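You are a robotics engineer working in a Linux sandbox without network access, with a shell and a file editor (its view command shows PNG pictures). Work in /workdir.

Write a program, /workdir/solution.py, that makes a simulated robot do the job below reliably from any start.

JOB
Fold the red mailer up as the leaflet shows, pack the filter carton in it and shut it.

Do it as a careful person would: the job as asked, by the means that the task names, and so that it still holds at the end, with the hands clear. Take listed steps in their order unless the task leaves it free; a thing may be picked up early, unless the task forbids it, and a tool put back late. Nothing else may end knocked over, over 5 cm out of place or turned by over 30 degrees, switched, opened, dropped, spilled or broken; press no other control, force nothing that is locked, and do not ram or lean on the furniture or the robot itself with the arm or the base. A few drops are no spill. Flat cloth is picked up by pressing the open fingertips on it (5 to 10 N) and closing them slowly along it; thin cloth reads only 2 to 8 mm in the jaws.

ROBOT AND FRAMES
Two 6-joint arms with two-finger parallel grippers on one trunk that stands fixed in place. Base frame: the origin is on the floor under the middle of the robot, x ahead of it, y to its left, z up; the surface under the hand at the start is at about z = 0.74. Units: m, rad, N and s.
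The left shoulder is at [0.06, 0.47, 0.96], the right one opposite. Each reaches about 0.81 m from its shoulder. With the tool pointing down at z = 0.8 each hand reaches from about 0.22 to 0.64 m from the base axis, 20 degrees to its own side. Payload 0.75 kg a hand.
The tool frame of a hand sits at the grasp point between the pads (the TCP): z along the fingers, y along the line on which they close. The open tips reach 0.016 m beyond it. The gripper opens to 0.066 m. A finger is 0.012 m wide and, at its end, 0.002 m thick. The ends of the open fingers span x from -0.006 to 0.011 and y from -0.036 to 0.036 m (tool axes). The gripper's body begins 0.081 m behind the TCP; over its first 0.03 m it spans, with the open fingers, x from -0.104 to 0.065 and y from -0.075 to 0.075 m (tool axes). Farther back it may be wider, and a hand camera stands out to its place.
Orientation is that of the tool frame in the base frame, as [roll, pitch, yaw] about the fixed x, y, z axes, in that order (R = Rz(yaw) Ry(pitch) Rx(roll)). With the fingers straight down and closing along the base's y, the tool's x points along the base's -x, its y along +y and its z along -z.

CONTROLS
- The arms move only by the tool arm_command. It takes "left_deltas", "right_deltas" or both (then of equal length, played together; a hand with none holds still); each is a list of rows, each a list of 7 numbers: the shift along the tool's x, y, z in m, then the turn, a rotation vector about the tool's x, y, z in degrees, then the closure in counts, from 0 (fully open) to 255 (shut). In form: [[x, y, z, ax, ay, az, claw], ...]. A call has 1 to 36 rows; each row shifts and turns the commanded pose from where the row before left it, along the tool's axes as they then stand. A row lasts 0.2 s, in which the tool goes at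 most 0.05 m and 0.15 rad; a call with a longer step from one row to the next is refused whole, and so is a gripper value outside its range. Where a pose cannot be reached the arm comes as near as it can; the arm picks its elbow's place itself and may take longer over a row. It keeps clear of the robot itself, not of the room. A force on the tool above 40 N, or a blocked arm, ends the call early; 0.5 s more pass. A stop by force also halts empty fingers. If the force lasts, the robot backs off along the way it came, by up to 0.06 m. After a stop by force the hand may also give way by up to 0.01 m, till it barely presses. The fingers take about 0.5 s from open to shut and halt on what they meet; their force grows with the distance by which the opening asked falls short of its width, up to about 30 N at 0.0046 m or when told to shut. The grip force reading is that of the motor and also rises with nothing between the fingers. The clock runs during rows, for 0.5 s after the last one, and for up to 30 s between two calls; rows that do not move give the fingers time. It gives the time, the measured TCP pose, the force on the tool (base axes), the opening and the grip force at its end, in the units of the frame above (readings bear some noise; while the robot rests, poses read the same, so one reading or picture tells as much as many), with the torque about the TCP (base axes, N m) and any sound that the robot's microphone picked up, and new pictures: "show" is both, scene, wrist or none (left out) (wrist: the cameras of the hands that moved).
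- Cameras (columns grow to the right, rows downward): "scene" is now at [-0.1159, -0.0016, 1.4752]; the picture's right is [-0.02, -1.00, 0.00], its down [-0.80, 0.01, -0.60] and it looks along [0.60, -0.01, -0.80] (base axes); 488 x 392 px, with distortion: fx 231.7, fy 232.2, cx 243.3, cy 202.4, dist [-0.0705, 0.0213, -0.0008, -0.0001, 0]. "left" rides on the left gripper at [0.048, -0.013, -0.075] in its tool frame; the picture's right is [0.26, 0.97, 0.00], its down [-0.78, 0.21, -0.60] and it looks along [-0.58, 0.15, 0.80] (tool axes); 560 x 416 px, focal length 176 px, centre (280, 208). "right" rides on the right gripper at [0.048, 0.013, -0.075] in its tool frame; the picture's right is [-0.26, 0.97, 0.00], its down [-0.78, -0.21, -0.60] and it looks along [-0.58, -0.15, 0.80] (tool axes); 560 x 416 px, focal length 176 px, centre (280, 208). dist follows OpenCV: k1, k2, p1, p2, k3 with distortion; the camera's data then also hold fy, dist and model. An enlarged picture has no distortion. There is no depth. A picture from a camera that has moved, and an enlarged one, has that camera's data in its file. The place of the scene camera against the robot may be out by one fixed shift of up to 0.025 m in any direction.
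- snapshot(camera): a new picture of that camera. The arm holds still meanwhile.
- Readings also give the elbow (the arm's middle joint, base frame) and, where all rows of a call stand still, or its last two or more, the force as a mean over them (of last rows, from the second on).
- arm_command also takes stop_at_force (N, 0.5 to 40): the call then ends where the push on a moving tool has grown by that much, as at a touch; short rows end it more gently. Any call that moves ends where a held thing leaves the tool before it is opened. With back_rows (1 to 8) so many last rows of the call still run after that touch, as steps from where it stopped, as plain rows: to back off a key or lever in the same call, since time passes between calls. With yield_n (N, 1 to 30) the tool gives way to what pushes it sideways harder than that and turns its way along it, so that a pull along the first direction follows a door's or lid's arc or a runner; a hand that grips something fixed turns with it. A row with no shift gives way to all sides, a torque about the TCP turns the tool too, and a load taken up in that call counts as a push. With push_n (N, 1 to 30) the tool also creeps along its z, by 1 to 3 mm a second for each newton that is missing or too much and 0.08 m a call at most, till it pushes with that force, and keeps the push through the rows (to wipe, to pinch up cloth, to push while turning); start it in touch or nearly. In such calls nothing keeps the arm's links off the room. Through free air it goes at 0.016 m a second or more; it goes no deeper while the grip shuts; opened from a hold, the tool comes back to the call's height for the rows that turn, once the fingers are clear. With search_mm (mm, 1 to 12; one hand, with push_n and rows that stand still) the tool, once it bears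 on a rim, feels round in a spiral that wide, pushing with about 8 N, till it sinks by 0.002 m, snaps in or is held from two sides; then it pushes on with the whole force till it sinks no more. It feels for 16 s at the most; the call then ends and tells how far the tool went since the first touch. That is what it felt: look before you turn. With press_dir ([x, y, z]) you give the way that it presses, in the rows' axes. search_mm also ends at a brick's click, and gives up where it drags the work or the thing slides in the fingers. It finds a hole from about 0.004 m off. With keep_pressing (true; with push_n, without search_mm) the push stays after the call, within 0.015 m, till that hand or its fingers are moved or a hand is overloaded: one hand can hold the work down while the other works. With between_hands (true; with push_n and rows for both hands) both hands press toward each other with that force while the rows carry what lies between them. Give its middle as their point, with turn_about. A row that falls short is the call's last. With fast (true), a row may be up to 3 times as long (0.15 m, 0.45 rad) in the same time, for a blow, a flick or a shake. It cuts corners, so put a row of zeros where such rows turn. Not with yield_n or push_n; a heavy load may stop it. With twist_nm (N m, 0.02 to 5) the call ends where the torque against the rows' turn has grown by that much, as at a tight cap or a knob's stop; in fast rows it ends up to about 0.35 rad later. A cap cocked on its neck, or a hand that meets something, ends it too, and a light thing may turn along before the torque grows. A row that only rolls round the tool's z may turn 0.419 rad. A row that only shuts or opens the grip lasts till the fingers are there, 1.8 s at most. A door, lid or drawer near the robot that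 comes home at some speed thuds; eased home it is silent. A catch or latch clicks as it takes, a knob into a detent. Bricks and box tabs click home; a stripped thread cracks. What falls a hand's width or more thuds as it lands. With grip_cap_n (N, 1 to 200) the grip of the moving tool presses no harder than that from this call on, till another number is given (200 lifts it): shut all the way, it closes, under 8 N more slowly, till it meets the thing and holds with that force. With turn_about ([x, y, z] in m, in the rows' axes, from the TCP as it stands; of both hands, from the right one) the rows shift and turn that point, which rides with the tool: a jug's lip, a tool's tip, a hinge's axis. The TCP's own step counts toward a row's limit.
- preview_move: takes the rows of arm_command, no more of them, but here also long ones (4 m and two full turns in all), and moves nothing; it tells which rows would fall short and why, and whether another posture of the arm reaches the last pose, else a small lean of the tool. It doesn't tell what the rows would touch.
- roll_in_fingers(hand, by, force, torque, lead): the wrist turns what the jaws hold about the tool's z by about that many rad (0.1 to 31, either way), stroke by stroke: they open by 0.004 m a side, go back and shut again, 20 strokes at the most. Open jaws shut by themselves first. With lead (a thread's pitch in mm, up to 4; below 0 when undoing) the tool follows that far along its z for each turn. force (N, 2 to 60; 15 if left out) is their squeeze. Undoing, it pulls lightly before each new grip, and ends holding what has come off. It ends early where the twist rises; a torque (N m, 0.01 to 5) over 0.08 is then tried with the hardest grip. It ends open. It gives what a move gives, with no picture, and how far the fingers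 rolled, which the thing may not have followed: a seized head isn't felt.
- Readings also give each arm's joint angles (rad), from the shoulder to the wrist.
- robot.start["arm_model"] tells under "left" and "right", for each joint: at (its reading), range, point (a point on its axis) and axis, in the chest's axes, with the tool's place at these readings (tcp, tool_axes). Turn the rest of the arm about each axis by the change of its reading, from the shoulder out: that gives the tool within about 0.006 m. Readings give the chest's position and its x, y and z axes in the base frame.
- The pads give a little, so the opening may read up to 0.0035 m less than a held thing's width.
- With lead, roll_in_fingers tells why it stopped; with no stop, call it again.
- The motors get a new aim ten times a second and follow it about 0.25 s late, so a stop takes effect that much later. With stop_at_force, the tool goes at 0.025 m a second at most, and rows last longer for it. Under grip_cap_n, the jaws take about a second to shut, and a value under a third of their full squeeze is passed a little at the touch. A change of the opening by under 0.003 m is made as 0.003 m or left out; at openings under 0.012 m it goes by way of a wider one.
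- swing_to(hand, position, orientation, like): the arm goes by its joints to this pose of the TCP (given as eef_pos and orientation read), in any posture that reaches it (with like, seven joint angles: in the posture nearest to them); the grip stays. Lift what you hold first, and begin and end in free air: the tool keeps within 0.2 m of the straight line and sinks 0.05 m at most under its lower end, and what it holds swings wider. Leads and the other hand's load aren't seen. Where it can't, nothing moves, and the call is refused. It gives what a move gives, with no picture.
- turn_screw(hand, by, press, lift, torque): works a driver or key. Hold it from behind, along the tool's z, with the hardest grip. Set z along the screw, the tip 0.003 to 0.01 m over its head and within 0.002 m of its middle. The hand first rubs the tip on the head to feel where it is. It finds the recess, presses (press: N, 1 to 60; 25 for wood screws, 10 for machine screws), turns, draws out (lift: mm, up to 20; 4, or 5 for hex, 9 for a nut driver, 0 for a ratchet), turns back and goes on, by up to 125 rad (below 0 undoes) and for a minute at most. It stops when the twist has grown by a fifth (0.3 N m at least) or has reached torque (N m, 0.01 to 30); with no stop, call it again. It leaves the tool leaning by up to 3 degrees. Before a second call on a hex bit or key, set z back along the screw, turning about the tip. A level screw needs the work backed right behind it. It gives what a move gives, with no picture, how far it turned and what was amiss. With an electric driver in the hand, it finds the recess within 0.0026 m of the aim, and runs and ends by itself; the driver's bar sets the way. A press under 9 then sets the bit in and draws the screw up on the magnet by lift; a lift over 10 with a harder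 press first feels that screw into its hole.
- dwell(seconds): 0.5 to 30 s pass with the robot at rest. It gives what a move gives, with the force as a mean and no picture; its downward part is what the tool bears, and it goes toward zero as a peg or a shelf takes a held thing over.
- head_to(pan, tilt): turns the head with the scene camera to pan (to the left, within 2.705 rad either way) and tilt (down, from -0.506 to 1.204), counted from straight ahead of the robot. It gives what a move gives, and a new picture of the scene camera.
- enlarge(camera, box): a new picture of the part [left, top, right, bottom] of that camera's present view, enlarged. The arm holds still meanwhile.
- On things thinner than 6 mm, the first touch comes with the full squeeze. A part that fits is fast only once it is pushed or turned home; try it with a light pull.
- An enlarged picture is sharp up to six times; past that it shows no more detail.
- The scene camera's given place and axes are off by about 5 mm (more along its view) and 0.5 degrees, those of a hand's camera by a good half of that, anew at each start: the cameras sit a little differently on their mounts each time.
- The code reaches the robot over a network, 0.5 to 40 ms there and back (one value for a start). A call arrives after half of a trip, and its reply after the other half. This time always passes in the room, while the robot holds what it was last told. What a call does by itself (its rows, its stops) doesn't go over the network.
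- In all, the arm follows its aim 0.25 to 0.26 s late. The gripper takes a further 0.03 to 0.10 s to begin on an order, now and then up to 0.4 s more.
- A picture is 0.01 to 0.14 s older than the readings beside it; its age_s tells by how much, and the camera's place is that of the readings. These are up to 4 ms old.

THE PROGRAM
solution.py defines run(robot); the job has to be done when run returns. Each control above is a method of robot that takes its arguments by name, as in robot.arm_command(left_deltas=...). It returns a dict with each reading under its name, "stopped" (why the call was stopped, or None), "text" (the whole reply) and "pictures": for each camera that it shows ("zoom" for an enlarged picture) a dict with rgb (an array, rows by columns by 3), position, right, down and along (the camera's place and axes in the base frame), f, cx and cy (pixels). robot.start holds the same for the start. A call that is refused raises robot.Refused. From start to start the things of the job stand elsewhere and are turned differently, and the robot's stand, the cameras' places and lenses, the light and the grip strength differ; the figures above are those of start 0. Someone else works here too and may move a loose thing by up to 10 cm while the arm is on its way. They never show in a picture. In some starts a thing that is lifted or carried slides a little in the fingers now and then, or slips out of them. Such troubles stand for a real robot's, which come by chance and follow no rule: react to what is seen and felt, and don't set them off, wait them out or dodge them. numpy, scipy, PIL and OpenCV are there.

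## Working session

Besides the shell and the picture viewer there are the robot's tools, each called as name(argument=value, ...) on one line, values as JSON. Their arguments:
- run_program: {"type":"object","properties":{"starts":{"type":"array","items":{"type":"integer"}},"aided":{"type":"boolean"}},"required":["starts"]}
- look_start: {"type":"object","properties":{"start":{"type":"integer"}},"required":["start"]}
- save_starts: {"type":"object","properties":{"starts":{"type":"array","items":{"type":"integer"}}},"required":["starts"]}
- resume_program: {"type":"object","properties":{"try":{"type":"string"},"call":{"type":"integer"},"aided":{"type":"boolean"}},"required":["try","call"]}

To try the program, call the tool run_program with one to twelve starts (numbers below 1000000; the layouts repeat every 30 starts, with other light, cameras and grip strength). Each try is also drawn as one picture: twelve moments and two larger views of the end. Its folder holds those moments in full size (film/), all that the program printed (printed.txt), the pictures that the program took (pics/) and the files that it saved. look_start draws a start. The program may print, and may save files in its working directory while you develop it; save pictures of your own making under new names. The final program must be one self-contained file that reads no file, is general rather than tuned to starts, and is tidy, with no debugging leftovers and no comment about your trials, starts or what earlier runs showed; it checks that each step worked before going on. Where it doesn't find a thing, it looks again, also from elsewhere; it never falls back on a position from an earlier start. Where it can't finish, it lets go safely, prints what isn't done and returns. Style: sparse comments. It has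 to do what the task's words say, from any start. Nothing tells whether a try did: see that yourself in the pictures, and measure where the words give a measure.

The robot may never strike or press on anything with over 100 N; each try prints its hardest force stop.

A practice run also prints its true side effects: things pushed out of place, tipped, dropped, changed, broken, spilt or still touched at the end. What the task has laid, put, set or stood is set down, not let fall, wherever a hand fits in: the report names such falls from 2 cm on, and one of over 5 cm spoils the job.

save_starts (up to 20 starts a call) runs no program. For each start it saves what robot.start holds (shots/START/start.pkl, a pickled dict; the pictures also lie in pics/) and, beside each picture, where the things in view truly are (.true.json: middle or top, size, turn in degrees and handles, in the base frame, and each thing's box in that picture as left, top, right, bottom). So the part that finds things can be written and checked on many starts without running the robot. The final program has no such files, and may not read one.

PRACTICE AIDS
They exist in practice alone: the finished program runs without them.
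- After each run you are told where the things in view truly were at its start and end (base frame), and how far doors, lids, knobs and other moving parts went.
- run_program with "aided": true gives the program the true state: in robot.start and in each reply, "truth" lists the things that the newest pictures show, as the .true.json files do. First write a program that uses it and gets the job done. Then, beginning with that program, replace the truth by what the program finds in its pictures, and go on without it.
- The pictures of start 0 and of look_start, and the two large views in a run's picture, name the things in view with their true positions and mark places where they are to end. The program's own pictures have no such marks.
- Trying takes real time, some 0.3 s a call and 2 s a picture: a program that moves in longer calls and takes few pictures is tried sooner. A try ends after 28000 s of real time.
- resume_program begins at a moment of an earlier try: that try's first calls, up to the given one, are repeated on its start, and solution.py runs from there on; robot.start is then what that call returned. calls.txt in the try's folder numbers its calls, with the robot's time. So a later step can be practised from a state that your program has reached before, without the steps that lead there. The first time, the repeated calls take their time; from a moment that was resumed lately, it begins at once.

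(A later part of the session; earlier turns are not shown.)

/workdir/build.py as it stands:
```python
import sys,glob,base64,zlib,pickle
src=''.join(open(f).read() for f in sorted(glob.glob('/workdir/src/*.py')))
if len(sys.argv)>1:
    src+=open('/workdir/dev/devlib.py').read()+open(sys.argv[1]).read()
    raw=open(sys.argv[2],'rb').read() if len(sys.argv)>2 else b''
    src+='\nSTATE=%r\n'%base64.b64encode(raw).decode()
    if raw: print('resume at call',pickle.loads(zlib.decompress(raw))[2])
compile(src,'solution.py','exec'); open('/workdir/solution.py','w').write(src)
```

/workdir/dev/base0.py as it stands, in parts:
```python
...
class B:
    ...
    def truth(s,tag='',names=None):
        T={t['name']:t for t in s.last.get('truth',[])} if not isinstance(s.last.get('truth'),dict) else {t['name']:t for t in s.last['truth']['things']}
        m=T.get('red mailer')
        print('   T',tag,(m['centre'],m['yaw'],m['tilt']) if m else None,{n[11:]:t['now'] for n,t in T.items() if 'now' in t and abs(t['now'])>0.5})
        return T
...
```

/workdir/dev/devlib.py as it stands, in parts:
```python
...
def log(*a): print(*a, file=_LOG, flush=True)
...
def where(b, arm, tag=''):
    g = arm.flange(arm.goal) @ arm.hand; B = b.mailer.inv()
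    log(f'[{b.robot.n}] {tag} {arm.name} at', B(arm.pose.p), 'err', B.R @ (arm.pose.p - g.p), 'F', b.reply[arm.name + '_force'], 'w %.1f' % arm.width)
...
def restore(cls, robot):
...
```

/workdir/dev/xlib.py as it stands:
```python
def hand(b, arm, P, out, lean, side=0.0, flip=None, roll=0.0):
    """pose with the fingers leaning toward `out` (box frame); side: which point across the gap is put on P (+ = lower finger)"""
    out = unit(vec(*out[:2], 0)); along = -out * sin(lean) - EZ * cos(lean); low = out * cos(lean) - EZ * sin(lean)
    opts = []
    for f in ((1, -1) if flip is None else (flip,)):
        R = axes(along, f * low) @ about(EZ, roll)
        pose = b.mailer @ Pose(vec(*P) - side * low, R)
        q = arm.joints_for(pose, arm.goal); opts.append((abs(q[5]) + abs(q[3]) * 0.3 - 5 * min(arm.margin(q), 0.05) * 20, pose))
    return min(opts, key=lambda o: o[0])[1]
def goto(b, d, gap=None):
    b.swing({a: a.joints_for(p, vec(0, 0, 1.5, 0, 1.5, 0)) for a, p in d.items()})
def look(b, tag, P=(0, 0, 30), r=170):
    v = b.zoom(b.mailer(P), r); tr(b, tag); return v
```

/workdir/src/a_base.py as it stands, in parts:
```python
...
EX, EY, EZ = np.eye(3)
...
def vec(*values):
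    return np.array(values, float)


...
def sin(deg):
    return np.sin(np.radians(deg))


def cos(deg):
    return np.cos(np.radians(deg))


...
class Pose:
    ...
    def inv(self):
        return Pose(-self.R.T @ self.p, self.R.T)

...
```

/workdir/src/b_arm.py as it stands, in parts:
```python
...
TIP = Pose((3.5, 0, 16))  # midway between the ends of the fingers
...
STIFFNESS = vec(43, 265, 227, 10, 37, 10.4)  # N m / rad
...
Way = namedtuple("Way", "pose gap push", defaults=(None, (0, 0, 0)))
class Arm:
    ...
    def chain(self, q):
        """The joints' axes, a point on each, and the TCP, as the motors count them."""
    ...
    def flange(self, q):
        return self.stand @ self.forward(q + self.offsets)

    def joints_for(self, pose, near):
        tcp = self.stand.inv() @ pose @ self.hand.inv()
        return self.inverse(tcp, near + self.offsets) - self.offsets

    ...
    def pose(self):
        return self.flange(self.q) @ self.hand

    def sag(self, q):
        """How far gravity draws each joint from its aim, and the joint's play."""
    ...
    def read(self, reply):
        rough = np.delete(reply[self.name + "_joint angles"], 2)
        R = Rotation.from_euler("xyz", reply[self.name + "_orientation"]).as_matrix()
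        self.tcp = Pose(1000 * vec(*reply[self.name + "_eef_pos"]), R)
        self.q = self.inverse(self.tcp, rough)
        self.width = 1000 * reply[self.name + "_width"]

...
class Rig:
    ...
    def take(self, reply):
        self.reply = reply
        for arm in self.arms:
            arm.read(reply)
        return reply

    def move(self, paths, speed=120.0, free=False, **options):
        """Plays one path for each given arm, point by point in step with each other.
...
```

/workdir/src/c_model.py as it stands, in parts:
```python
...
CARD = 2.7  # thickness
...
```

```bash
cd /workdir; cat > dev/x3.py <<'E'
def experiment(b):
    L, R = b.left, b.right
    H = lambda z, y=0: hand(b, L, (-20, 38 + y, z), EY, 45)
    L.gap = 0
    def ang(): return b.robot.truth['red mailer front wall']['now']
    lean = 15
    def arc(a, r, t=0.0):  # point at radius r, t above the mid-plane
        return vec(-40, -51.5 - r * cos(a) + t * sin(a), CARD / 2 + r * sin(a) + t * cos(a))
    def radial(a, f): return b.mailer.R @ vec(0, cos(a), -sin(a)) * f
    S = lambda P: hand(b, R, P, -EY, lean, 33)
    goto(b, {L: H(60), R: S((-40, -115, 60))})
    b.move({L: [Way(H(10))], R: [Way(S((-40, -112, 20))), Way(S((-40, -109, 8)))]}, 60, free=True)
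    b.move({L: [Way(H(CARD + 1.3)), Way(H(CARD + 1.3), 0, (0, 0, -7))]}, 25)
    look(b, 'held')
    for target in (20, 35, 50, 70):
        if ang() > 9: break
        b.move({R: [Way(S((-40, -109, 8))), Way(S((-40, -109, 1))), Way(S((-40, -109, 1)), None, (0, 0, -2))]}, 25)
        z0 = 1 + (R.pose.p - S((-40, -109, 1)).p)[2]; log('-----', target, 'z0 %.1f' % z0)
        b.move({R: [Way(S((-40, -109, z0 + 0.5))), Way(S((-40, -104.5, z0 + 0.5))), Way(S((-40, -104.5, z0 + 0.5)), None, radial(0, 3))]}, 15); where(b, R)
        dz = vec(0, 0, z0 + 0.5 - CARD / 2)
        for a0 in range(0, target, 10):
            b.move({R: [Way(S(arc(a, 53) + dz), None, radial(a, 3)) for a in (a0 + 5, min(target, a0 + 10))]}, 25); where(b, R, 'a=%.1f' % ang())
        look(b, 'top')
        b.move({R: [Way(S(arc(target, 53) + dz)), Way(S(arc(target, 65) + vec(0, -5, 0))), Way(S((-40, -115, 30)))]}, 40); log('released a=%.1f' % ang())
        b.take(b.robot.dwell(seconds=5)); log('later a=%.1f' % ang())
    if ang() > 9:
        lean = 25
        C = lambda P: hand(b, R, P, -EY, lean, -2)
        b.move({R: [Way(C((-40, -125, 30)), 0)]}, 60, free=True)
        for target in (50, 70, 90, 105, 120, 135, 150, 165):
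            a0 = ang()
            if target < a0 + 10: continue
            lean = 45 if a0 < 60 else 25
            start = max(a0 - 18, 4)
            b.move({R: [Way(C(arc(start, 68))), Way(C(arc(start, 46, -1.4)))] + [Way(C(arc(a, 46, -1.4))) for a in np.linspace(start, target, 9)[1:]]}, 50)
            where(b, R, '---- target %d a=%.1f' % (target, ang())); look(b, 'top')
            b.move({R: [Way(C(arc(a, 46, -1.4))) for a in np.linspace(target, max(10, target - 60), 5)[1:]] + [Way(C(arc(max(10, target - 60), 68)))]}, 50); log('released a=%.1f' % ang())
            b.take(b.robot.dwell(seconds=5)); log('later a=%.1f' % ang())
        b.take(b.robot.dwell(seconds=30)); log('much later a=%.1f' % ang()); look(b, 'end')
E
cat dev/xlib.py dev/x3.py > /tmp/x.py; python3 build.py /tmp/x.py runs/008_start19/ck_cal.pkl
```

```text
resume at call 29
```

resume_program(try="008_start19", call=29, aided=true)

```text
start 19: the program ran to its end; ended at 256 s after 65 calls; force stops 0; side effects: parcel is still touched; picture: runs/011_start19/film.png
truly, at the start (base frame, m): red mailer middle [0.371, -0.014, 0.741], turned -3.0 degrees; filter carton middle [0.377, -0.326, 0.754], turned 134.0 degrees; red mailer inside top [0.372, -0.01, 0.743], turned -3.0 degrees; red mailer back wall middle [0.375, 0.065, 0.741], turned to -0.0 degrees (shut 90.0, open 0.0); red mailer lid middle [0.379, 0.141, 0.741], turned to -0.0 degrees (shut 90.0, open 0.0); red mailer left back ear middle [0.268, 0.068, 0.741], turned to 0.0 degrees (shut 90.0, open 0.0); red mailer left lid wing middle [0.283, 0.146, 0.741], turned to 0.0 degrees (shut 90.0, open 0.0); red mailer left outer wall middle [0.257, -0.008, 0.741], turned to -0.0 degrees (shut 90.0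, open 0.0); red mailer right back ear middle [0.482, 0.058, 0.741], turned to 0.0 degrees (shut 90.0, open 0.0); red mailer right lid wing middle [0.475, 0.137, 0.741], turned to 0.0 degrees (shut 90.0, open 0.0); red mailer tuck flap middle [0.383, 0.213, 0.741], turned to -0.0 degrees (shut 90.0, open 0.0); red mailer left wall top middle [0.227, -0.006, 0.741], turned to -0.0 degrees (shut 90.0, open 0.0); red mailer right outer wall middle [0.486, -0.019, 0.741], turned to -0.0 degrees (shut 90.0, open 0.0); red mailer front wall middle [0.368, -0.091, 0.741], turned to 0.0 degrees (shut 90.0, open 0.0); red mailer left inner wall middle [0.198, -0.005, 0.741], turned to -0.0 degrees (shut 90.0, open 0.0); red mailer left front ear middle [0.26, -0.085, 0.741], turned to -0.0 degrees (shut 90.0, open 0.0)
truly, at the end (base frame, m): red mailer middle [0.374, -0.013, 0.741], turned -3.0 degrees; filter carton middle [0.377, -0.326, 0.754], turned 134.0 degrees; red mailer inside top [0.375, -0.009, 0.743], turned -3.0 degrees; red mailer back wall middle [0.379, 0.065, 0.742], turned to 0.1 degrees (shut 90.0, open 0.0); red mailer front wall middle [0.371, -0.068, 0.767], turned to 82.0 degrees (shut 90.0, open 0.0); red mailer left front ear middle [0.266, -0.071, 0.765], turned to -26.1 degrees (shut 90.0, open 0.0); red mailer left back ear middle [0.272, 0.07, 0.742], turned to 0.1 degrees (shut 90.0, open 0.0); red mailer lid middle [0.384, 0.141, 0.742], turned to -0.1 degrees (shut 90.0, open 0.0); red mailer left outer wall middle [0.26, -0.006, 0.742], turned to 0.2 degrees (shut 90.0, open 0.0); red mailer right back ear middle [0.486, 0.057, 0.742], turned to 0.0 degrees (shut 90.0, open 0.0); red mailer left lid wing middle [0.288, 0.148, 0.742],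 turned to -0.0 degrees (shut 90.0, open 0.0); red mailer left wall top middle [0.23, -0.004, 0.742], turned to -0.0 degrees (shut 90.0, open 0.0); red mailer right outer wall middle [0.489, -0.02, 0.742], turned to 0.1 degrees (shut 90.0, open 0.0); red mailer right lid wing middle [0.48, 0.136, 0.742], turned to -0.0 degrees (shut 90.0, open 0.0); red mailer right front ear middle [0.475, -0.084, 0.765], turned to -26.1 degrees (shut 90.0, open 0.0); red mailer left inner wall middle [0.201, -0.002, 0.742], turned to -0.0 degrees (shut 90.0, open 0.0)
truly, parts that move: red mailer back wall turns from 90 (shut) to 0 (open) degrees: -0 at the start, -0 to 3 on the way, 0.1 at the end; red mailer lid turns from 90 (shut) to 0 (open) degrees: -0 at the start, -0.1 to -0 on the way, -0.1 at the end; red mailer left back ear turns from 90 (shut) to 0 (open) degrees: 0 at the start, 0 to 0.1 on the way, 0.1 at the end; red mailer left lid wing turns from 90 (shut) to 0 (open) degrees: 0 at the start, 0 to 0 on the way, -0 at the end; red mailer left outer wall turns from 90 (shut) to 0 (open) degrees: -0 at the start, -0 to 0.6 on the way, 0.2 at the end; red mailer right back ear turns from 90 (shut) to 0 (open) degrees: 0 at the start, 0 to 0 on the way, 0 at the end; red mailer right lid wing turns from 90 (shut) to 0 (open) degrees: 0 at the start, 0 to 0 on the way, -0 at the end; red mailer tuck flap turns from 90 (shut) to 0 (open) degrees: -0 at the start, -0 to -0 on the way, -0 at the end
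```

```bash
cd /workdir; cat $(ls -d runs/* | tail -1)/log.txt
```

```text
[33] held | box [372. -14. 741.] -3.0 0  
----- 20 z0 0.9
[35]  right at [-40.2 -72.    9.9] err [-0.2  0.6 -0.1] F [-0.5, -13.3, 4.8] w 66.1
[36] a=5.0 right at [-40.8 -71.9  14.3] err [-0.8 -0.1 -4.8] F [2.6, -7.3, -4.8] w 66.1
[37] a=-0.0 right at [-46.8 -61.5  28.1] err [-6.8  8.   0. ] F [0.2, -0.3, -3.4] w 66.1
[38] top | box [371. -14. 741.] -3.0 0  
released a=-0.0
later a=-0.0
----- 35 z0 1.0
[42]  right at [-40.2 -72.4  10. ] err [-0.2  0.2  0. ] F [-0.6, -13.1, 4.0] w 66.1
[43] a=4.1 right at [-41.4 -72.   13.7] err [-1.4 -0.2 -5.5] F [2.6, -9.4, -5.1] w 66.1
[44] a=0.3 right at [-46.7 -60.9  28.8] err [-6.7  8.6  0.6] F [0.2, -0.7, -3.1] w 66.1
[45] a=0.3 right at [-46.3 -58.2  35.7] err [-6.3  7.3 -0.8] F [-1.1, -1.0, -3.3] w 66.1
[46] a=0.3 right at [-46.9 -56.5  40.3] err [-6.9  6.5 -0.1] F [-0.6, -0.5, -3.4] w 66.1
[47] top | box [372. -14. 741.] -3.0 0  
released a=0.3
later a=0.3
----- 50 z0 1.0
[51]  right at [-40.3 -72.4   9.4] err [-0.3  0.2 -0.7] F [-2.1, -14.5, 5.9] w 66.1
[52] a=4.3 right at [-40.  -71.9  13. ] err [-0.  -0.1 -6.3] F [1.5, -8.1, -6.3] w 66.1
[53] a=9.7 right at [-40.2 -71.4  21.3] err [-0.2 -1.9 -6.8] F [1.6, -9.6, -5.5] w 66.1
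[54] a=12.2 right at [-40.2 -70.3  26.5] err [ -0.2  -4.8 -10. ] F [0.5, -11.3, -5.0] w 66.1
[55] a=17.4 right at [-40.2 -68.4  32.2] err [ -0.2  -8.1 -11.9] F [1.0, -13.0, -5.1] w 66.1
[56] a=34.1 right at [-40.8 -62.2  38.2] err [ -0.8  -8.5 -12.4] F [-3.8, -16.8, 4.1] w 66.1
[57] top | box [372. -13. 741.] -4.0 0  front=34
released a=11.8
later a=11.8
[61] ---- target 50 a=38.7 right at [-41.8 -90.1  26.6] err [-1.8 -6.6 -7.6] F [-2.6, -9.8, -2.4] w 0.0
[62] top | box [372. -13. 741.] -4.0 0  front=39
released a=16.5
later a=16.5
[65] ---- target 70 a=62.8 right at [-40.  -72.9  39.2] err [-0.  -2.9 -3.5] F [-1.6, -6.6, -0.5] w 0.0
[66] top | box [373. -13. 741.] -4.0 0  front=63
released a=29.5
later a=29.4
[69] ---- target 90 a=83.1 right at [-38.9 -57.7  43.3] err [ 1.1 -3.3 -2.6] F [-3.1, -8.3, 2.9] w 0.0
[70] top | box [373. -13. 741.] -4.0 0  front=83
released a=40.1
later a=40.1
[73] ---- target 105 a=99.0 right at [-38.4 -46.1  42.3] err [ 1.6 -3.7 -2.4] F [-3.3, -7.4, 2.9] w 0.0
[74] top | box [373. -14. 741.] -4.0 0  front=99
released a=48.8
later a=48.8
[77] ---- target 120 a=115.5 right at [-38.2 -34.8  39.3] err [ 1.8 -3.6 -1.2] F [-2.5, -6.8, 3.4] w 0.0
[78] top | box [373. -14. 741.] -4.0 0  front=116
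released a=57.8
later a=57.8
[81] ---- target 135 a=132.5 right at [-38.2 -24.1  33. ] err [ 1.8 -2.7 -0.4] F [-3.5, -7.4, 5.4] w 0.0
[82] top | box [373. -14. 741.] -4.0 0  front=133
released a=67.0
later a=67.0
[85] ---- target 150 a=142.6 right at [-38.8 -17.8  28.7] err [ 1.2 -3.7  4. ] F [-6.7, -14.0, 11.6] w 0.0
[86] top | box [373. -14. 741.] -4.0 0  front=143 Lfear=-15 Rfear=-15
released a=74.8
later a=74.7
[89] ---- target 165 a=150.3 right at [-38.2 -13.7  23.6] err [ 1.8 -4.5  9.8] F [-10.2, -24.1, 21.7] w 0.0
[90] top | box [374. -12. 741.] -4.0 0  front=151 Lfear=-38 Rfear=-38
released a=82.7
later a=82.0
much later a=82.0
[94] end | box [374. -13. 741.] -3.0 0  front=82 Lfear=-26 Rfear=-26
done: calls 94 real 359
```

```bash
cd /workdir
cat runs/011_start19/printed.txt | tail -5 | cut -c1-3000; head -50 runs/011_start19/calls.txt | tail -25 | cut -c1-200
cat > dev/off.py <<'E'
import sys,glob,pickle,zlib,base64,os
src=''.join(open(f).read() for f in sorted(glob.glob('/workdir/src/*.py')))
os.chdir('/tmp')
exec(src); exec(open('/workdir/dev/devlib.py').read()); exec(open('/workdir/dev/xlib.py').read())
class Dummy:
    start={}; Refused=Exception
def load(path):
    global STATE
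    STATE=base64.b64encode(open('/workdir/'+path,'rb').read()).decode()
    return restore(globals().get('Job',Bench),Dummy())
E
cat > /tmp/a.py <<'E'
exec(open('/workdir/dev/off.py').read())
np.set_printoptions(precision=2)
b=load('runs/008_start19/ck_cal.pkl'); R=b.right
for lean,P,side in ((15,(-40,-104,1),33),(45,(-40,-90,25),-2),(25,(-40,-55,45),-2)):
    p=hand(b,R,P,-EY,lean,side); q=R.joints_for(p,vec(0,0,1.5,0,1.5,0))
    ax,pts,tcp=R.chain(q); tip=tcp(TIP.p)+ (b.mailer(P)-p.p)
    J=np.cross(ax,tip-pts).T*1e-3
    C=b.mailer.R.T@J@np.diag(1/STIFFNESS)@J.T@b.mailer.R*1e3
    print(q,'\nC mm/N\n',C,'\n play mm\n',(b.mailer.R.T@J*1e3*R.sag(q)[1]),'\n fric Nm',R.sag(q)[1]*STIFFNESS)
E
python3 /tmp/a.py
```

```text
26 64.5 s arm_command
27 65.8 s arm_command
28 68.4 s arm_command
29 69.8 s enlarge
30 72.7 s arm_command
31 74.9 s arm_command
32 76.0 s arm_command
33 76.1 s enlarge
34 77.4 s arm_command
35 79.0 s arm_command
36 80.1 s arm_command
37 81.1 s arm_command
38 81.1 s enlarge
39 83.1 s arm_command
40 88.6 s dwell
41 91.0 s arm_command
42 92.5 s arm_command
43 93.7 s arm_command
44 94.8 s arm_command
45 95.7 s arm_command
46 96.7 s arm_command
47 96.7 s enlarge
48 98.9 s arm_command
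49 104.4 s dwell
50 106.8 s arm_command
[0.89 0.6  1.77 0.26 0.58 0.67] 
C mm/N
 [[ 5.44 -1.95  0.39]
 [-1.95  3.47  0.78]
 [ 0.39  0.78  0.96]] 
 play mm
 [[-1.22 -2.42 -1.89 -0.3  -0.67 -0.1 ]
 [ 0.81 -3.4  -2.66  0.25 -0.62  0.01]
 [ 0.   -8.31 -1.66  0.03 -0.04  0.  ]] 
 fric Nm [0.14 5.   1.7  0.03 0.15 0.03]
[ 0.69  0.55  2.13  1.75  0.58 -0.94] 
C mm/N
 [[ 5.3  -1.55  0.57]
 [-1.55  2.43  1.19]
 [ 0.57  1.19  1.63]] 
 play mm
 [[-1.28 -2.52 -2.31  0.26 -0.58  0.01]
 [ 0.79 -2.34 -2.15  0.16  0.47  0.01]
 [ 0.   -7.61 -1.71  0.15  0.51  0.01]] 
 fric Nm [0.14 4.62 1.7  0.03 0.15 0.03]
[0.86 0.52 1.85 0.55 0.51 0.4 ] 
C mm/N
 [[ 5.57 -1.86  0.49]
 [-1.86  2.9   1.11]
 [ 0.49  1.11  1.41]] 
 play mm
 [[-1.38 -1.99 -1.86 -0.13 -0.8   0.01]
 [ 0.8  -2.62 -2.45  0.24 -0.38  0.01]
 [ 0.   -8.84 -2.09  0.12 -0.15  0.  ]] 
 fric Nm [0.14 4.89 1.7  0.03 0.15 0.03]
```

View /workdir/runs/011_start19/film.png

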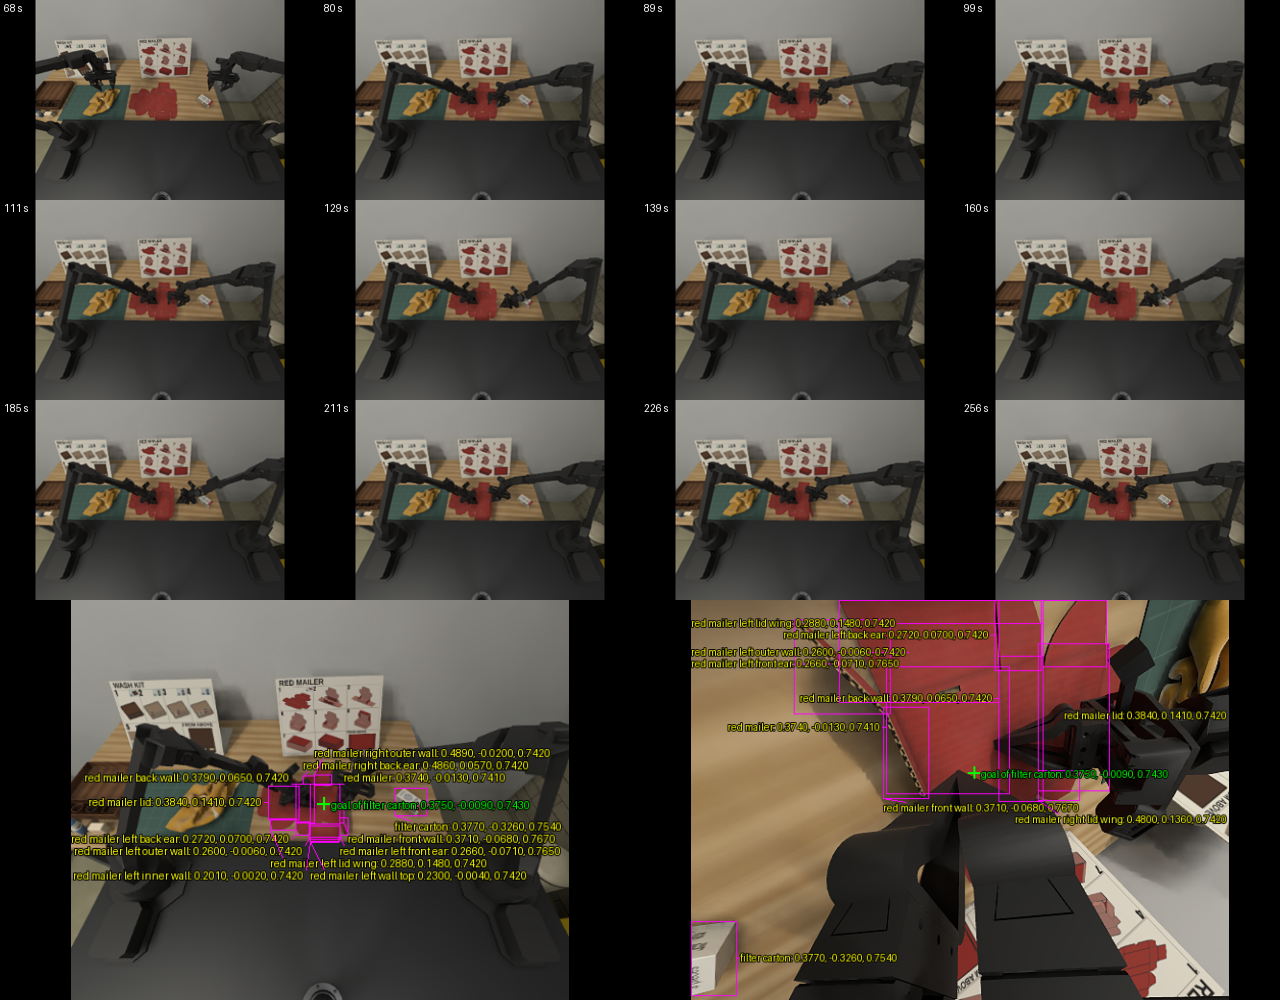

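```bash
cd /workdir; cat >> dev/xlib.py <<'E'
def torques(b, arm):
    ax, pts, tcp = arm.chain(arm.q)
    F, T = vec(*b.reply[arm.name + '_force']), vec(*b.reply[arm.name + '_wrist_torque'])
    return 1e-3 * np.cross(ax, tcp.p - pts) @ F + ax @ T
def felt(b, arm, tag=''):
    droop, play = arm.sag(arm.q)
    s = (arm.aim + droop - arm.q) / play
    ax, pts, tcp = arm.chain(arm.q)
    J = 1e-3 * np.cross(ax, tcp(TIP.p) - pts)
    tau = -STIFFNESS * play * (s - arm.direction)
    w = 1 / (STIFFNESS * play); w[5] = 0
    F = np.linalg.lstsq(J * w[:, None], tau * w, rcond=None)[0]
    g = arm.flange(arm.goal) @ arm.hand; B = b.mailer.inv()
    log(f'[{b.robot.n}] {tag}', 'at', B(arm.pose.p), 'err', B.R @ (arm.pose.p - g.p), 'Fest', B.R @ F, 'dir', arm.direction.astype(int), 's', s, 'dq', np.degrees(arm.q - arm.goal), 'tau', np.round(torques(b, arm), 2).tolist())
E
cat > dev/x3.py <<'E'
def experiment(b):
    L, R = b.left, b.right
    H = lambda z, y=0: hand(b, L, (-20, -15 + y, z), EY, 45)
    L.gap = 0
    def ang(): return b.robot.truth['red mailer front wall']['now']
    lean = 15
    def arc(a, r, t=0.0):  # point at radius r, t above the mid-plane
        return vec(-40, -51.5 - r * cos(a) + t * sin(a), CARD / 2 + r * sin(a) + t * cos(a))
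    def radial(a, f): return b.mailer.R @ vec(0, cos(a), -sin(a)) * f
    S = lambda P: hand(b, R, P, -EY, lean, 33)
    H = lambda z, y=0: hand(b, L, (60, -40, z), vec(0.3, 1, 0), 50)
    goto(b, {L: H(60), R: S((-40, -115, 60))})
    b.move({L: [Way(H(10))], R: [Way(S((-40, -112, 20))), Way(S((-40, -109, 8)))]}, 60, free=True); felt(b, R)
    b.move({L: [Way(H(CARD + 1.3)), Way(H(CARD + 1.3), 0, (0, 0, -7))]}, 25); felt(b, L)
    look(b, 'held')
    for target, N in ((20, 3), (45, 5)):
        if ang() > 9: break
        b.move({R: [Way(S((-40, -109, 8))), Way(S((-40, -109, 1))), Way(S((-40, -109, 1)), None, (0, 0, -2))]}, 25); felt(b, R)
        z0 = 1 + (R.pose.p - S((-40, -109, 1)).p)[2]; log('-----', target, 'z0 %.1f' % z0)
        b.move({R: [Way(S((-40, -109, z0 + 0.2))), Way(S((-40, -104.5, z0 + 0.2))), Way(S((-40, -104.5, z0 + 0.2)), None, radial(0, N))]}, 15); felt(b, R)
        dz = vec(0, 0, z0 + 0.2 - CARD / 2)
        for a in range(5, target + 1, 5):
            b.move({R: [Way(S(arc(a, 53) + dz), None, radial(a, N))]}, 25); felt(b, R, '%d a=%.1f bk=%.1f' % (a, ang(), b.robot.truth['red mailer back wall']['now']))
        look(b, 'top'); b.robot.snapshot(camera='right')
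        b.move({R: [Way(S(arc(target, 53) + dz)), Way(S(arc(target, 65) + vec(0, -5, 0))), Way(S((-40, -115, 30)))]}, 40); log('released a=%.1f' % ang())
    if ang() > 9:
        lean = 25
        C = lambda P: hand(b, R, P, -EY, lean, -2)
        b.move({R: [Way(C((-40, -125, 30)), 0)]}, 60, free=True)
        for target, wait in ((70, 0), (70, 0), (70, 30), (90, 0)):
            a0 = ang()
            start = max(a0 - 18, 4); lean = 45
            b.move({R: [Way(C(arc(start, 68))), Way(C(arc(start, 46, -1.4)))]}, 50); felt(b, R, 'under')
            for a in np.linspace(start, target, 5)[1:]:
                b.move({R: [Way(C(arc(a, 46, -1.4)))]}, 50); felt(b, R, '%d a=%.1f' % (a, ang()))
            if wait: b.take(b.robot.dwell(seconds=wait)); felt(b, R, 'waited a=%.1f' % ang())
            b.move({R: [Way(C(arc(a, 46, -1.4))) for a in np.linspace(target, max(10, target - 60), 5)[1:]] + [Way(C(arc(max(10, target - 60), 68)))]}, 50); log('released a=%.1f' % ang())
E
cat dev/xlib.py dev/x3.py > /tmp/x.py; python3 build.py /tmp/x.py runs/008_start19/ck_cal.pkl
```

```text
resume at call 29
```

resume_program(try="008_start19", call=29, aided=true)

```text
start 19: the program ran to its end; ended at 97 s after 27 calls; force stops 0; side effects: parcel is still touched; picture: runs/012_start19/film.png
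truly, at the start (base frame, m): red mailer middle [0.371, -0.014, 0.741], turned -3.0 degrees; filter carton middle [0.377, -0.326, 0.754], turned 134.0 degrees; red mailer inside top [0.372, -0.01, 0.743], turned -3.0 degrees; red mailer back wall middle [0.375, 0.065, 0.741], turned to -0.0 degrees (shut 90.0, open 0.0); red mailer lid middle [0.379, 0.141, 0.741], turned to -0.0 degrees (shut 90.0, open 0.0); red mailer left back ear middle [0.268, 0.068, 0.741], turned to 0.0 degrees (shut 90.0, open 0.0); red mailer left lid wing middle [0.283, 0.146, 0.741], turned to 0.0 degrees (shut 90.0, open 0.0); red mailer left outer wall middle [0.257, -0.008, 0.741], turned to -0.0 degrees (shut 90.0, open 0.0); red mailer right back ear middle [0.482, 0.058, 0.741], turned to 0.0 degrees (shut 90.0, open 0.0); red mailer right lid wing middle [0.475, 0.137, 0.741], turned to 0.0 degrees (shut 90.0, open 0.0); red mailer tuck flap middle [0.383, 0.213, 0.741], turned to -0.0 degrees (shut 90.0, open 0.0); red mailer left wall top middle [0.227, -0.006, 0.741], turned to -0.0 degrees (shut 90.0, open 0.0); red mailer right outer wall middle [0.486, -0.019, 0.741], turned to -0.0 degrees (shut 90.0, open 0.0); red mailer front wall middle [0.368, -0.091, 0.741], turned to 0.0 degrees (shut 90.0, open 0.0); red mailer left inner wall middle [0.198, -0.005, 0.741], turned to -0.0 degrees (shut 90.0, open 0.0); red mailer left front ear middle [0.26, -0.085, 0.741], turned to -0.0 degrees (shut 90.0, open 0.0)
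truly, at the end (base frame, m): red mailer middle [0.374, -0.008, 0.741], turned -6.0 degrees; filter carton middle [0.377, -0.326, 0.754], turned 134.0 degrees; red mailer inside top [0.375, -0.004, 0.743], turned -6.0 degrees; red mailer right outer wall middle [0.489, -0.021, 0.742], turned to 0.0 degrees (shut 90.0, open 0.0); red mailer right front ear middle [0.472, -0.096, 0.742], turned to 0.0 degrees (shut 90.0, open 0.0); red mailer front wall middle [0.366, -0.085, 0.742], turned to 0.7 degrees (shut 90.0, open 0.0); red mailer right wall top middle [0.518, -0.024, 0.742], turned to -0.0 degrees (shut 90.0, open 0.0); red mailer left front ear middle [0.259, -0.072, 0.742], turned to 0.0 degrees (shut 90.0, open 0.0); red mailer right inner wall middle [0.547, -0.027, 0.742], turned to -0.0 degrees (shut 90.0, open 0.0); red mailer right back ear middle [0.49, 0.056, 0.742], turned to 0.0 degrees (shut 90.0, open 0.0); red mailer back wall middle [0.383, 0.07, 0.742], turned to -0.0 degrees (shut 90.0, open 0.0); red mailer left outer wall middle [0.26, 0.005, 0.742], turned to 0.0 degrees (shut 90.0, open 0.0); red mailer left wall top middle [0.231, 0.009, 0.742], turned to -0.0 degrees (shut 90.0, open 0.0); red mailer left inner wall middle [0.202, 0.012, 0.742], turned to -0.0 degrees (shut 90.0, open 0.0); red mailer right lid wing middle [0.487, 0.136, 0.742], turned to 0.0 degrees (shut 90.0, open 0.0); red mailer left back ear middle [0.277, 0.08, 0.742], turned to -0.0 degrees (shut 90.0, open 0.0)
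truly, parts that move: red mailer back wall turns from 90 (shut) to 0 (open) degrees: -0 at the start, -0 to -0 on the way, -0 at the end; red mailer lid turns from 90 (shut) to 0 (open) degrees: -0 at the start, -0 to -0 on the way, -0 at the end; red mailer left back ear turns from 90 (shut) to 0 (open) degrees: 0 at the start, 0 to 0 on the way, -0 at the end; red mailer left lid wing turns from 90 (shut) to 0 (open) degrees: 0 at the start, 0 to 0 on the way, 0 at the end; red mailer left outer wall turns from 90 (shut) to 0 (open) degrees: -0 at the start, -0 to -0 on the way, 0 at the end; red mailer right back ear turns from 90 (shut) to 0 (open) degrees: 0 at the start, 0 to 0 on the way, 0 at the end; red mailer right lid wing turns from 90 (shut) to 0 (open) degrees: 0 at the start, 0 to 0 on the way, 0 at the end; red mailer tuck flap turns from 90 (shut) to 0 (open) degrees: -0 at the start, -0 to -0 on the way, -0 at the end
```

```bash
cd /workdir; cat $(ls -d runs/* | tail -1)/log.txt
```

```text
[31]  at [-41.9 -77.4  16. ] err [-1.9 -0.3 -0.6] Fest [ 0.6  1.5 -3.4] dir [ 1  1 -1  1 -1 -1] s [ 0.3  1.1 -1.8  0.8  0.4 -0.7] dq [ 0.2 -0.2  0.5  0.  -0.5 -0.1] tau [-0.21, 0.61, 1.85, -0.19, 0.93, -0.03]
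[32]  at [ 60.6 -41.1   3.9] err [ 0.6 -1.1 -0.1] Fest [ 1.2 -2.4  2.3] dir [ 1  1 -1  1 -1 -1] s [ -1.5   2.    0.9 -19.6   0.9  -1. ] dq [ 0.5 -0.3 -0.3 -2.  -0.8 -0.1] tau [0.42, -10.46, -6.04, 2.57, -0.07, 0.17]
[33] held | box [371. -14. 741.] -3.0 0  
[34]  at [-41.7 -76.3   9.5] err [-1.7  0.8 -0. ] Fest [ 0.1  0.9 -0.1] dir [ 1  1 -1  1 -1 -1] s [-0.1  1.2 -1.  -1.3 -0.1  0.8] dq [ 0.2 -0.   0.1  0.1 -0.1 -0.3] tau [0.45, -0.95, 1.83, -0.01, 1.3, 0.02]
----- 20 z0 1.0
[35]  at [-41.2 -70.6   9.7] err [-1.2  2.  -0.1] Fest [ 0.4 -1.6 -3.2] dir [ 1  1 -1 -1  1  1] s [ 4.7  0.8 -1.5  7.8 -0.8 -0.3] dq [ 0.3  0.1 -0.1  0.1 -0.2  0.3] tau [-2.85, 1.13, 3.02, -1.04, 1.31, -0.14]
[36] 5 a=2.3 bk=-0.0 at [-42.2 -69.   11.5] err [-2.2  3.5 -2.9] Fest [ 0.5 -1.   1.4] dir [ 1 -1 -1 -1  1  1] s [ 4.5 -1.5 -1.3  2.5  0.9  3.3] dq [ 0.3  0.5 -0.1  0.9 -0.6 -0.4] tau [-2.06, 2.26, 1.62, -0.79, 0.11, -0.12]
[37] 10 a=6.6 bk=-0.0 at [-42.2 -68.4  15.8] err [-2.2  3.4 -3.1] Fest [ 0.5 -1.3  4.5] dir [ 1 -1 -1 -1  1  1] s [ 4.8 -1.5 -1.4  0.2  1.2  4.5] dq [ 0.2  0.5 -0.1  1.2 -0.7 -0.6] tau [-2.24, 2.85, 1.83, -0.77, 0.06, -0.06]
[38] 15 a=0.4 bk=-0.0 at [-46.6 -62.6  24.2] err [-6.6  8.2  0.8] Fest [ 0.4  0.7 -0.1] dir [ 1 -1 -1 -1  1  1] s [ 1.1 -1.1 -1.6 -2.1  2.1  2.5] dq [ 0.9  0.   0.   1.6 -0.9 -0.2] tau [0.02, 1.35, 0.99, -0.13, 0.14, -0.05]
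[39] 20 a=0.4 bk=-0.0 at [-46.8 -61.2  28. ] err [-6.8  8.3  0.2] Fest [ 0.6  1.5 -5.3] dir [ 1 -1 -1 -1  1  1] s [ 0.2 -1.1 -1.2  1.1  1.8 -1.1] dq [ 1.1  0.2 -0.1  1.  -0.8  0.4] tau [0.06, 1.43, 0.95, -0.09, 0.13, -0.02]
[40] top | box [372. -11. 741.] -4.0 0  
released a=0.4
[43]  at [-40.1 -76.1   9.3] err [-0.1  1.  -0.2] Fest [ 0.2  0.6 -1.3] dir [ 1  1 -1  1 -1 -1] s [ 0.3  1.1 -0.3  0.9 -0.6 -2. ] dq [ 0.1  0.1 -0.2 -0.2 -0.   0.2] tau [0.3, -0.67, 1.64, -0.01, 1.09, 0.04]
----- 45 z0 0.8
[44]  at [-43.6 -65.3  10.8] err [-3.6  7.3  1.2] Fest [-0.6 -4.4  6.6] dir [ 1  1 -1 -1  1  1] s [ 6.7  0.7 -1.1  4.8 -2.3  1.7] dq [ 0.5  0.2 -0.4  1.6 -0.3 -0. ] tau [-2.52, 0.95, 2.61, -0.86, 1.11, -0.1]
[45] 5 a=2.3 bk=-0.0 at [-45.2 -63.6  12.7] err [-5.2  8.8 -1.5] Fest [-0.1 -2.6  3.1] dir [ 1 -1 -1 -1  1  1] s [ 5.2 -1.7 -0.8  4.  -0.8  1.5] dq [ 0.8  0.6 -0.5  1.7 -0.6  0. ] tau [-2.74, 2.59, 2.55, -0.95, 0.51, -0.06]
[46] 10 a=0.7 bk=-0.0 at [-50.1 -58.9  19.7] err [-10.1  12.9   1. ] Fest [ 0.2  0.  -1.7] dir [ 1 -1 -1 -1  1  1] s [ 1.5 -1.3 -1.3  1.   0.8  1.3] dq [ 1.5  0.2 -0.2  2.1 -1.   0. ] tau [0.2, 1.59, 0.91, -0.06, 0.12, -0.0]
[47] 15 a=0.7 bk=-0.0 at [-50.9 -56.4  25.5] err [-10.9  14.4   2.2] Fest [ 0.3  0.7 -1.5] dir [ 1 -1 -1 -1  1  1] s [ 0.7 -1.1 -1.3 -1.   1.6  1.7] dq [ 1.6  0.1 -0.2  2.3 -1.2 -0. ] tau [0.33, 1.77, 1.35, -0.03, 0.29, -0.0]
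[48] 20 a=0.7 bk=-0.0 at [-50.8 -56.2  29.2] err [-10.8  13.2   1.6] Fest [ 0.6  1.1 -0.6] dir [ 1 -1 -1 -1  1  1] s [ 1.1 -1.  -1.8 -2.3  2.6  2.9] dq [ 1.5  0.   0.   2.4 -1.4 -0.3] tau [-0.27, 1.79, 1.29, -0.16, 0.21, -0.01]
[49] 25 a=0.7 bk=-0.0 at [-50.4 -55.3  33. ] err [-10.4  12.3   1.1] Fest [-0.4 -0.8  1.8] dir [ 1 -1 -1 -1  1  1] s [ 1.4 -1.1 -0.9 -1.2  0.2  0.9] dq [ 1.4  0.2 -0.3  2.1 -0.7  0.1] tau [0.01, 1.47, 1.21, -0.07, 0.26, 0.01]
[50] 30 a=0.7 bk=-0.0 at [-50.4 -53.7  36.5] err [-10.4  11.8   0.5] Fest [-0.2 -0.4  2.3] dir [ 1 -1 -1 -1  1  1] s [ 1.3 -1.1 -1.1 -2.5  0.9  1.5] dq [ 1.3  0.2 -0.2  2.2 -0.9 -0. ] tau [0.19, 2.07, 1.7, -0.08, 0.41, 0.01]
[51] 35 a=0.7 bk=-0.0 at [-50.9 -51.5  39.5] err [-10.9  11.5  -0.4] Fest [-0.3 -0.2 -1.3] dir [ 1 -1 -1 -1  1  1] s [ 0.3 -1.2 -0.5 -0.1  0.2  0.6] dq [ 1.5  0.4 -0.3  1.6 -0.6  0.1] tau [0.12, 0.99, 0.75, 0.01, 0.09, 0.04]
[52] 40 a=0.7 bk=-0.0 at [-50.  -50.3  42.1] err [-10.    9.9  -1.5] Fest [ 0.1  0.4 -1.4] dir [ 1 -1 -1 -1  1  1] s [ 0.7 -1.2 -0.9 -0.5  1.2  2. ] dq [ 1.3  0.4 -0.2  1.5 -0.8 -0.1] tau [0.47, 2.22, 1.37, -0.03, 0.19, -0.03]
[53] 45 a=0.7 bk=-0.0 at [-50.2 -48.3  44.4] err [-10.2   8.8  -2.6] Fest [ 0.5  1.3 -1.1] dir [ 1 -1 -1 -1  1  1] s [ 0.6 -1.1 -1.4 -2.4  2.6  3.1] dq [ 1.2  0.4  0.1  1.6 -1.  -0.3] tau [-0.31, 1.4, 0.92, -0.16, 0.06, 0.0]
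[54] top | box [374.  -8. 741.] -6.0 0  
released a=0.7
done: calls 56 real 68
```

```bash
cd /workdir; cat > dev/x4.py <<'E'
def experiment(b):
    L, R = b.left, b.right
    data = []
    def rec(a, tag): data.append((tag, a.name, a.aim.copy(), a.q.copy(), a.goal.copy(), a.direction.copy(), a.push.copy(), torques(b, a), vec(*b.reply[a.name + '_force']), a.sag(a.q), a.pose.p))
    L.gap = R.gap = 0
    for out, lean in ((-EY, 20), (-EX, 45)):
        P = {R: lambda z: hand(b, R, (-60, -150, z), out, lean), L: lambda z: hand(b, L, (-30, 170, z + CARD), out * (1, -1, 1), lean)}
        goto(b, {a: P[a](70) for a in b.arms})
        for z in (30, 15, 25, 40, 20, 8):
            b.move({a: [Way(P[a](z))] for a in b.arms}, 40, free=True); [rec(a, 'free') for a in b.arms]
        for F in ((0,0,0),(0,0,-2),(0,0,-4),(0,0,-6),(1,0,-6),(2,0,-6),(0,0,-6),(-1,0,-6),(-2,0,-6),(0,0,-6),(0,1,-6),(0,2,-6),(0,0,-6),(0,-1,-6),(0,-2,-6),(0,0,-6),(0,0,-4),(0,0,-2),(0,0,0)):
            b.move({a: [Way(P[a](1), None, F)] for a in b.arms}, 40); [rec(a, 'press') for a in b.arms]
        b.move({a: [Way(P[a](70))] for a in b.arms}, 60, free=True)
    pickle.dump(data, open('id.pkl', 'wb'))
E
cat dev/xlib.py dev/x4.py > /tmp/x.py; python3 build.py /tmp/x.py runs/008_start19/ck_cal.pkl
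```

```text
resume at call 29
```

resume_program(try="008_start19", call=29, aided=true)

```text
start 19: the program ran to its end; ended at 99 s after 28 calls; force stops 0; side effects: none; picture: runs/013_start19/film.png
truly, at the start (base frame, m): red mailer middle [0.371, -0.014, 0.741], turned -3.0 degrees; filter carton middle [0.377, -0.326, 0.754], turned 134.0 degrees; red mailer inside top [0.372, -0.01, 0.743], turned -3.0 degrees; red mailer back wall middle [0.375, 0.065, 0.741], turned to -0.0 degrees (shut 90.0, open 0.0); red mailer lid middle [0.379, 0.141, 0.741], turned to -0.0 degrees (shut 90.0, open 0.0); red mailer left back ear middle [0.268, 0.068, 0.741], turned to 0.0 degrees (shut 90.0, open 0.0); red mailer left lid wing middle [0.283, 0.146, 0.741], turned to 0.0 degrees (shut 90.0, open 0.0); red mailer left outer wall middle [0.257, -0.008, 0.741], turned to -0.0 degrees (shut 90.0, open 0.0); red mailer right back ear middle [0.482, 0.058, 0.741], turned to 0.0 degrees (shut 90.0, open 0.0); red mailer right lid wing middle [0.475, 0.137, 0.741], turned to 0.0 degrees (shut 90.0, open 0.0); red mailer tuck flap middle [0.383, 0.213, 0.741], turned to -0.0 degrees (shut 90.0, open 0.0); red mailer left wall top middle [0.227, -0.006, 0.741], turned to -0.0 degrees (shut 90.0, open 0.0); red mailer right outer wall middle [0.486, -0.019, 0.741], turned to -0.0 degrees (shut 90.0, open 0.0); red mailer front wall middle [0.368, -0.091, 0.741], turned to 0.0 degrees (shut 90.0, open 0.0); red mailer left inner wall middle [0.198, -0.005, 0.741], turned to -0.0 degrees (shut 90.0, open 0.0); red mailer left front ear middle [0.26, -0.085, 0.741], turned to -0.0 degrees (shut 90.0, open 0.0)
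truly, at the end (base frame, m): red mailer middle [0.372, -0.014, 0.742], turned -3.0 degrees; filter carton middle [0.377, -0.326, 0.754], turned 134.0 degrees; red mailer inside top [0.372, -0.01, 0.743], turned -3.0 degrees; red mailer lid middle [0.379, 0.14, 0.742], turned to 0.0 degrees (shut 90.0, open 0.0); red mailer left lid wing middle [0.283, 0.145, 0.742], turned to 0.1 degrees (shut 90.0, open 0.0); red mailer tuck flap middle [0.383, 0.213, 0.742], turned to 0.1 degrees (shut 90.0, open 0.0); red mailer left front ear middle [0.261, -0.086, 0.742], turned to 0.0 degrees (shut 90.0, open 0.0); red mailer back wall middle [0.376, 0.064, 0.742], turned to -0.0 degrees (shut 90.0, open 0.0); red mailer front wall middle [0.368, -0.092, 0.742], turned to 0.0 degrees (shut 90.0, open 0.0); red mailer left back ear middle [0.268, 0.067, 0.742], turned to 0.1 degrees (shut 90.0, open 0.0); red mailer right lid wing middle [0.475, 0.136, 0.742], turned to 0.0 degrees (shut 90.0, open 0.0); red mailer left outer wall middle [0.257, -0.009, 0.742], turned to 0.0 degrees (shut 90.0, open 0.0); red mailer left wall top middle [0.227, -0.007, 0.742], turned to -0.0 degrees (shut 90.0, open 0.0); red mailer right back ear middle [0.483, 0.057, 0.742], turned to 0.0 degrees (shut 90.0, open 0.0); red mailer left inner wall middle [0.198, -0.006, 0.742], turned to -0.0 degrees (shut 90.0, open 0.0); red mailer right front ear middle [0.476, -0.096, 0.742], turned to 0.0 degrees (shut 90.0, open 0.0)
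truly, parts that move: red mailer back wall turns from 90 (shut) to 0 (open) degrees: -0 at the start, -0 to -0 on the way, -0 at the end; red mailer lid turns from 90 (shut) to 0 (open) degrees: -0 at the start, -0 to -0 on the way, 0 at the end; red mailer left back ear turns from 90 (shut) to 0 (open) degrees: 0 at the start, 0 to 0.1 on the way, 0.1 at the end; red mailer left lid wing turns from 90 (shut) to 0 (open) degrees: 0 at the start, 0 to 0.1 on the way, 0.1 at the end; red mailer left outer wall turns from 90 (shut) to 0 (open) degrees: -0 at the start, -0 to -0 on the way, 0 at the end; red mailer right back ear turns from 90 (shut) to 0 (open) degrees: 0 at the start, 0 to 0 on the way, 0 at the end; red mailer right lid wing turns from 90 (shut) to 0 (open) degrees: 0 at the start, 0 to 0 on the way, 0 at the end; red mailer tuck flap turns from 90 (shut) to 0 (open) degrees: -0 at the start, -0 to 0.1 on the way, 0.1 at the end
EXC
```

```bash
cd /workdir; D=$(ls -d runs/* | tail -1); cat $D/log.txt; cat > /tmp/a.py <<E
import pickle,numpy as np
np.set_printoptions(precision=2,suppress=True,linewidth=220)
d=pickle.load(open('$D/id.pkl','rb'))
for tag,name,aim,q,goal,dr,push,tau,F,(droop,play),p in d:
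    if name=='right': print(tag[0],push,'e',np.degrees(aim-q),'tau',tau,'F',F,'p',p.round(1))
E
python3 /tmp/a.py
```

```text
Traceback (most recent call last):
  File "solution.py", line 770, in run
    try: experiment(b)
         ~~~~~~~~~~^^^
  File "solution.py", line 807, in experiment
    goto(b, {a: P[a](70) for a in b.arms})
    ~~~~^^^^^^^^^^^^^^^^^^^^^^^^^^^^^^^^^^
  File "solution.py", line 783, in goto
    b.swing({a: a.joints_for(p, vec(0, 0, 1.5, 0, 1.5, 0)) for a, p in d.items()})
    ~~~~~~~^^^^^^^^^^^^^^^^^^^^^^^^^^^^^^^^^^^^^^^^^^^^^^^^^^^^^^^^^^^^^^^^^^^^^^^
  File "solution.py", line 264, in swing
    return self.play(steps, True, **options)
           ~~~~~~~~~^^^^^^^^^^^^^^^^^^^^^^^^
  File "solution.py", line 293, in play
    self.send(rows, options)
    ~~~~~~~~~^^^^^^^^^^^^^^^
  File "solution.py", line 323, in send
    raise Stopped(reply["stopped"] or short[0])
<run_path>.Stopped: right hand out of reach, approached as far as the arm can: row 16 (row 16: the arm would meet the robot's body; short by 0.009 m and 0.07 rad)

done: calls 57 real 67Traceback (most recent call last):
  File "/tmp/a.py", line 3, in <module>
    d=pickle.load(open('runs/013_start19/id.pkl','rb'))
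                  ~~~~^^^^^^^^^^^^^^^^^^^^^^^^^^^^^^^^
FileNotFoundError: [Errno 2] No such file or directory: 'runs/013_start19/id.pkl'
```

```bash
cd /workdir; sed -i 's/((-EY, 20), (-EX, 45))/((-EY, 20), (vec(-0.3, -1, 0), 45))/' dev/x4.py; sed -i "s/^    pickle.dump/        pickle.dump/" dev/x4.py; cat dev/xlib.py dev/x4.py > /tmp/x.py; python3 build.py /tmp/x.py runs/008_start19/ck_cal.pkl
```

```text
resume at call 29
```

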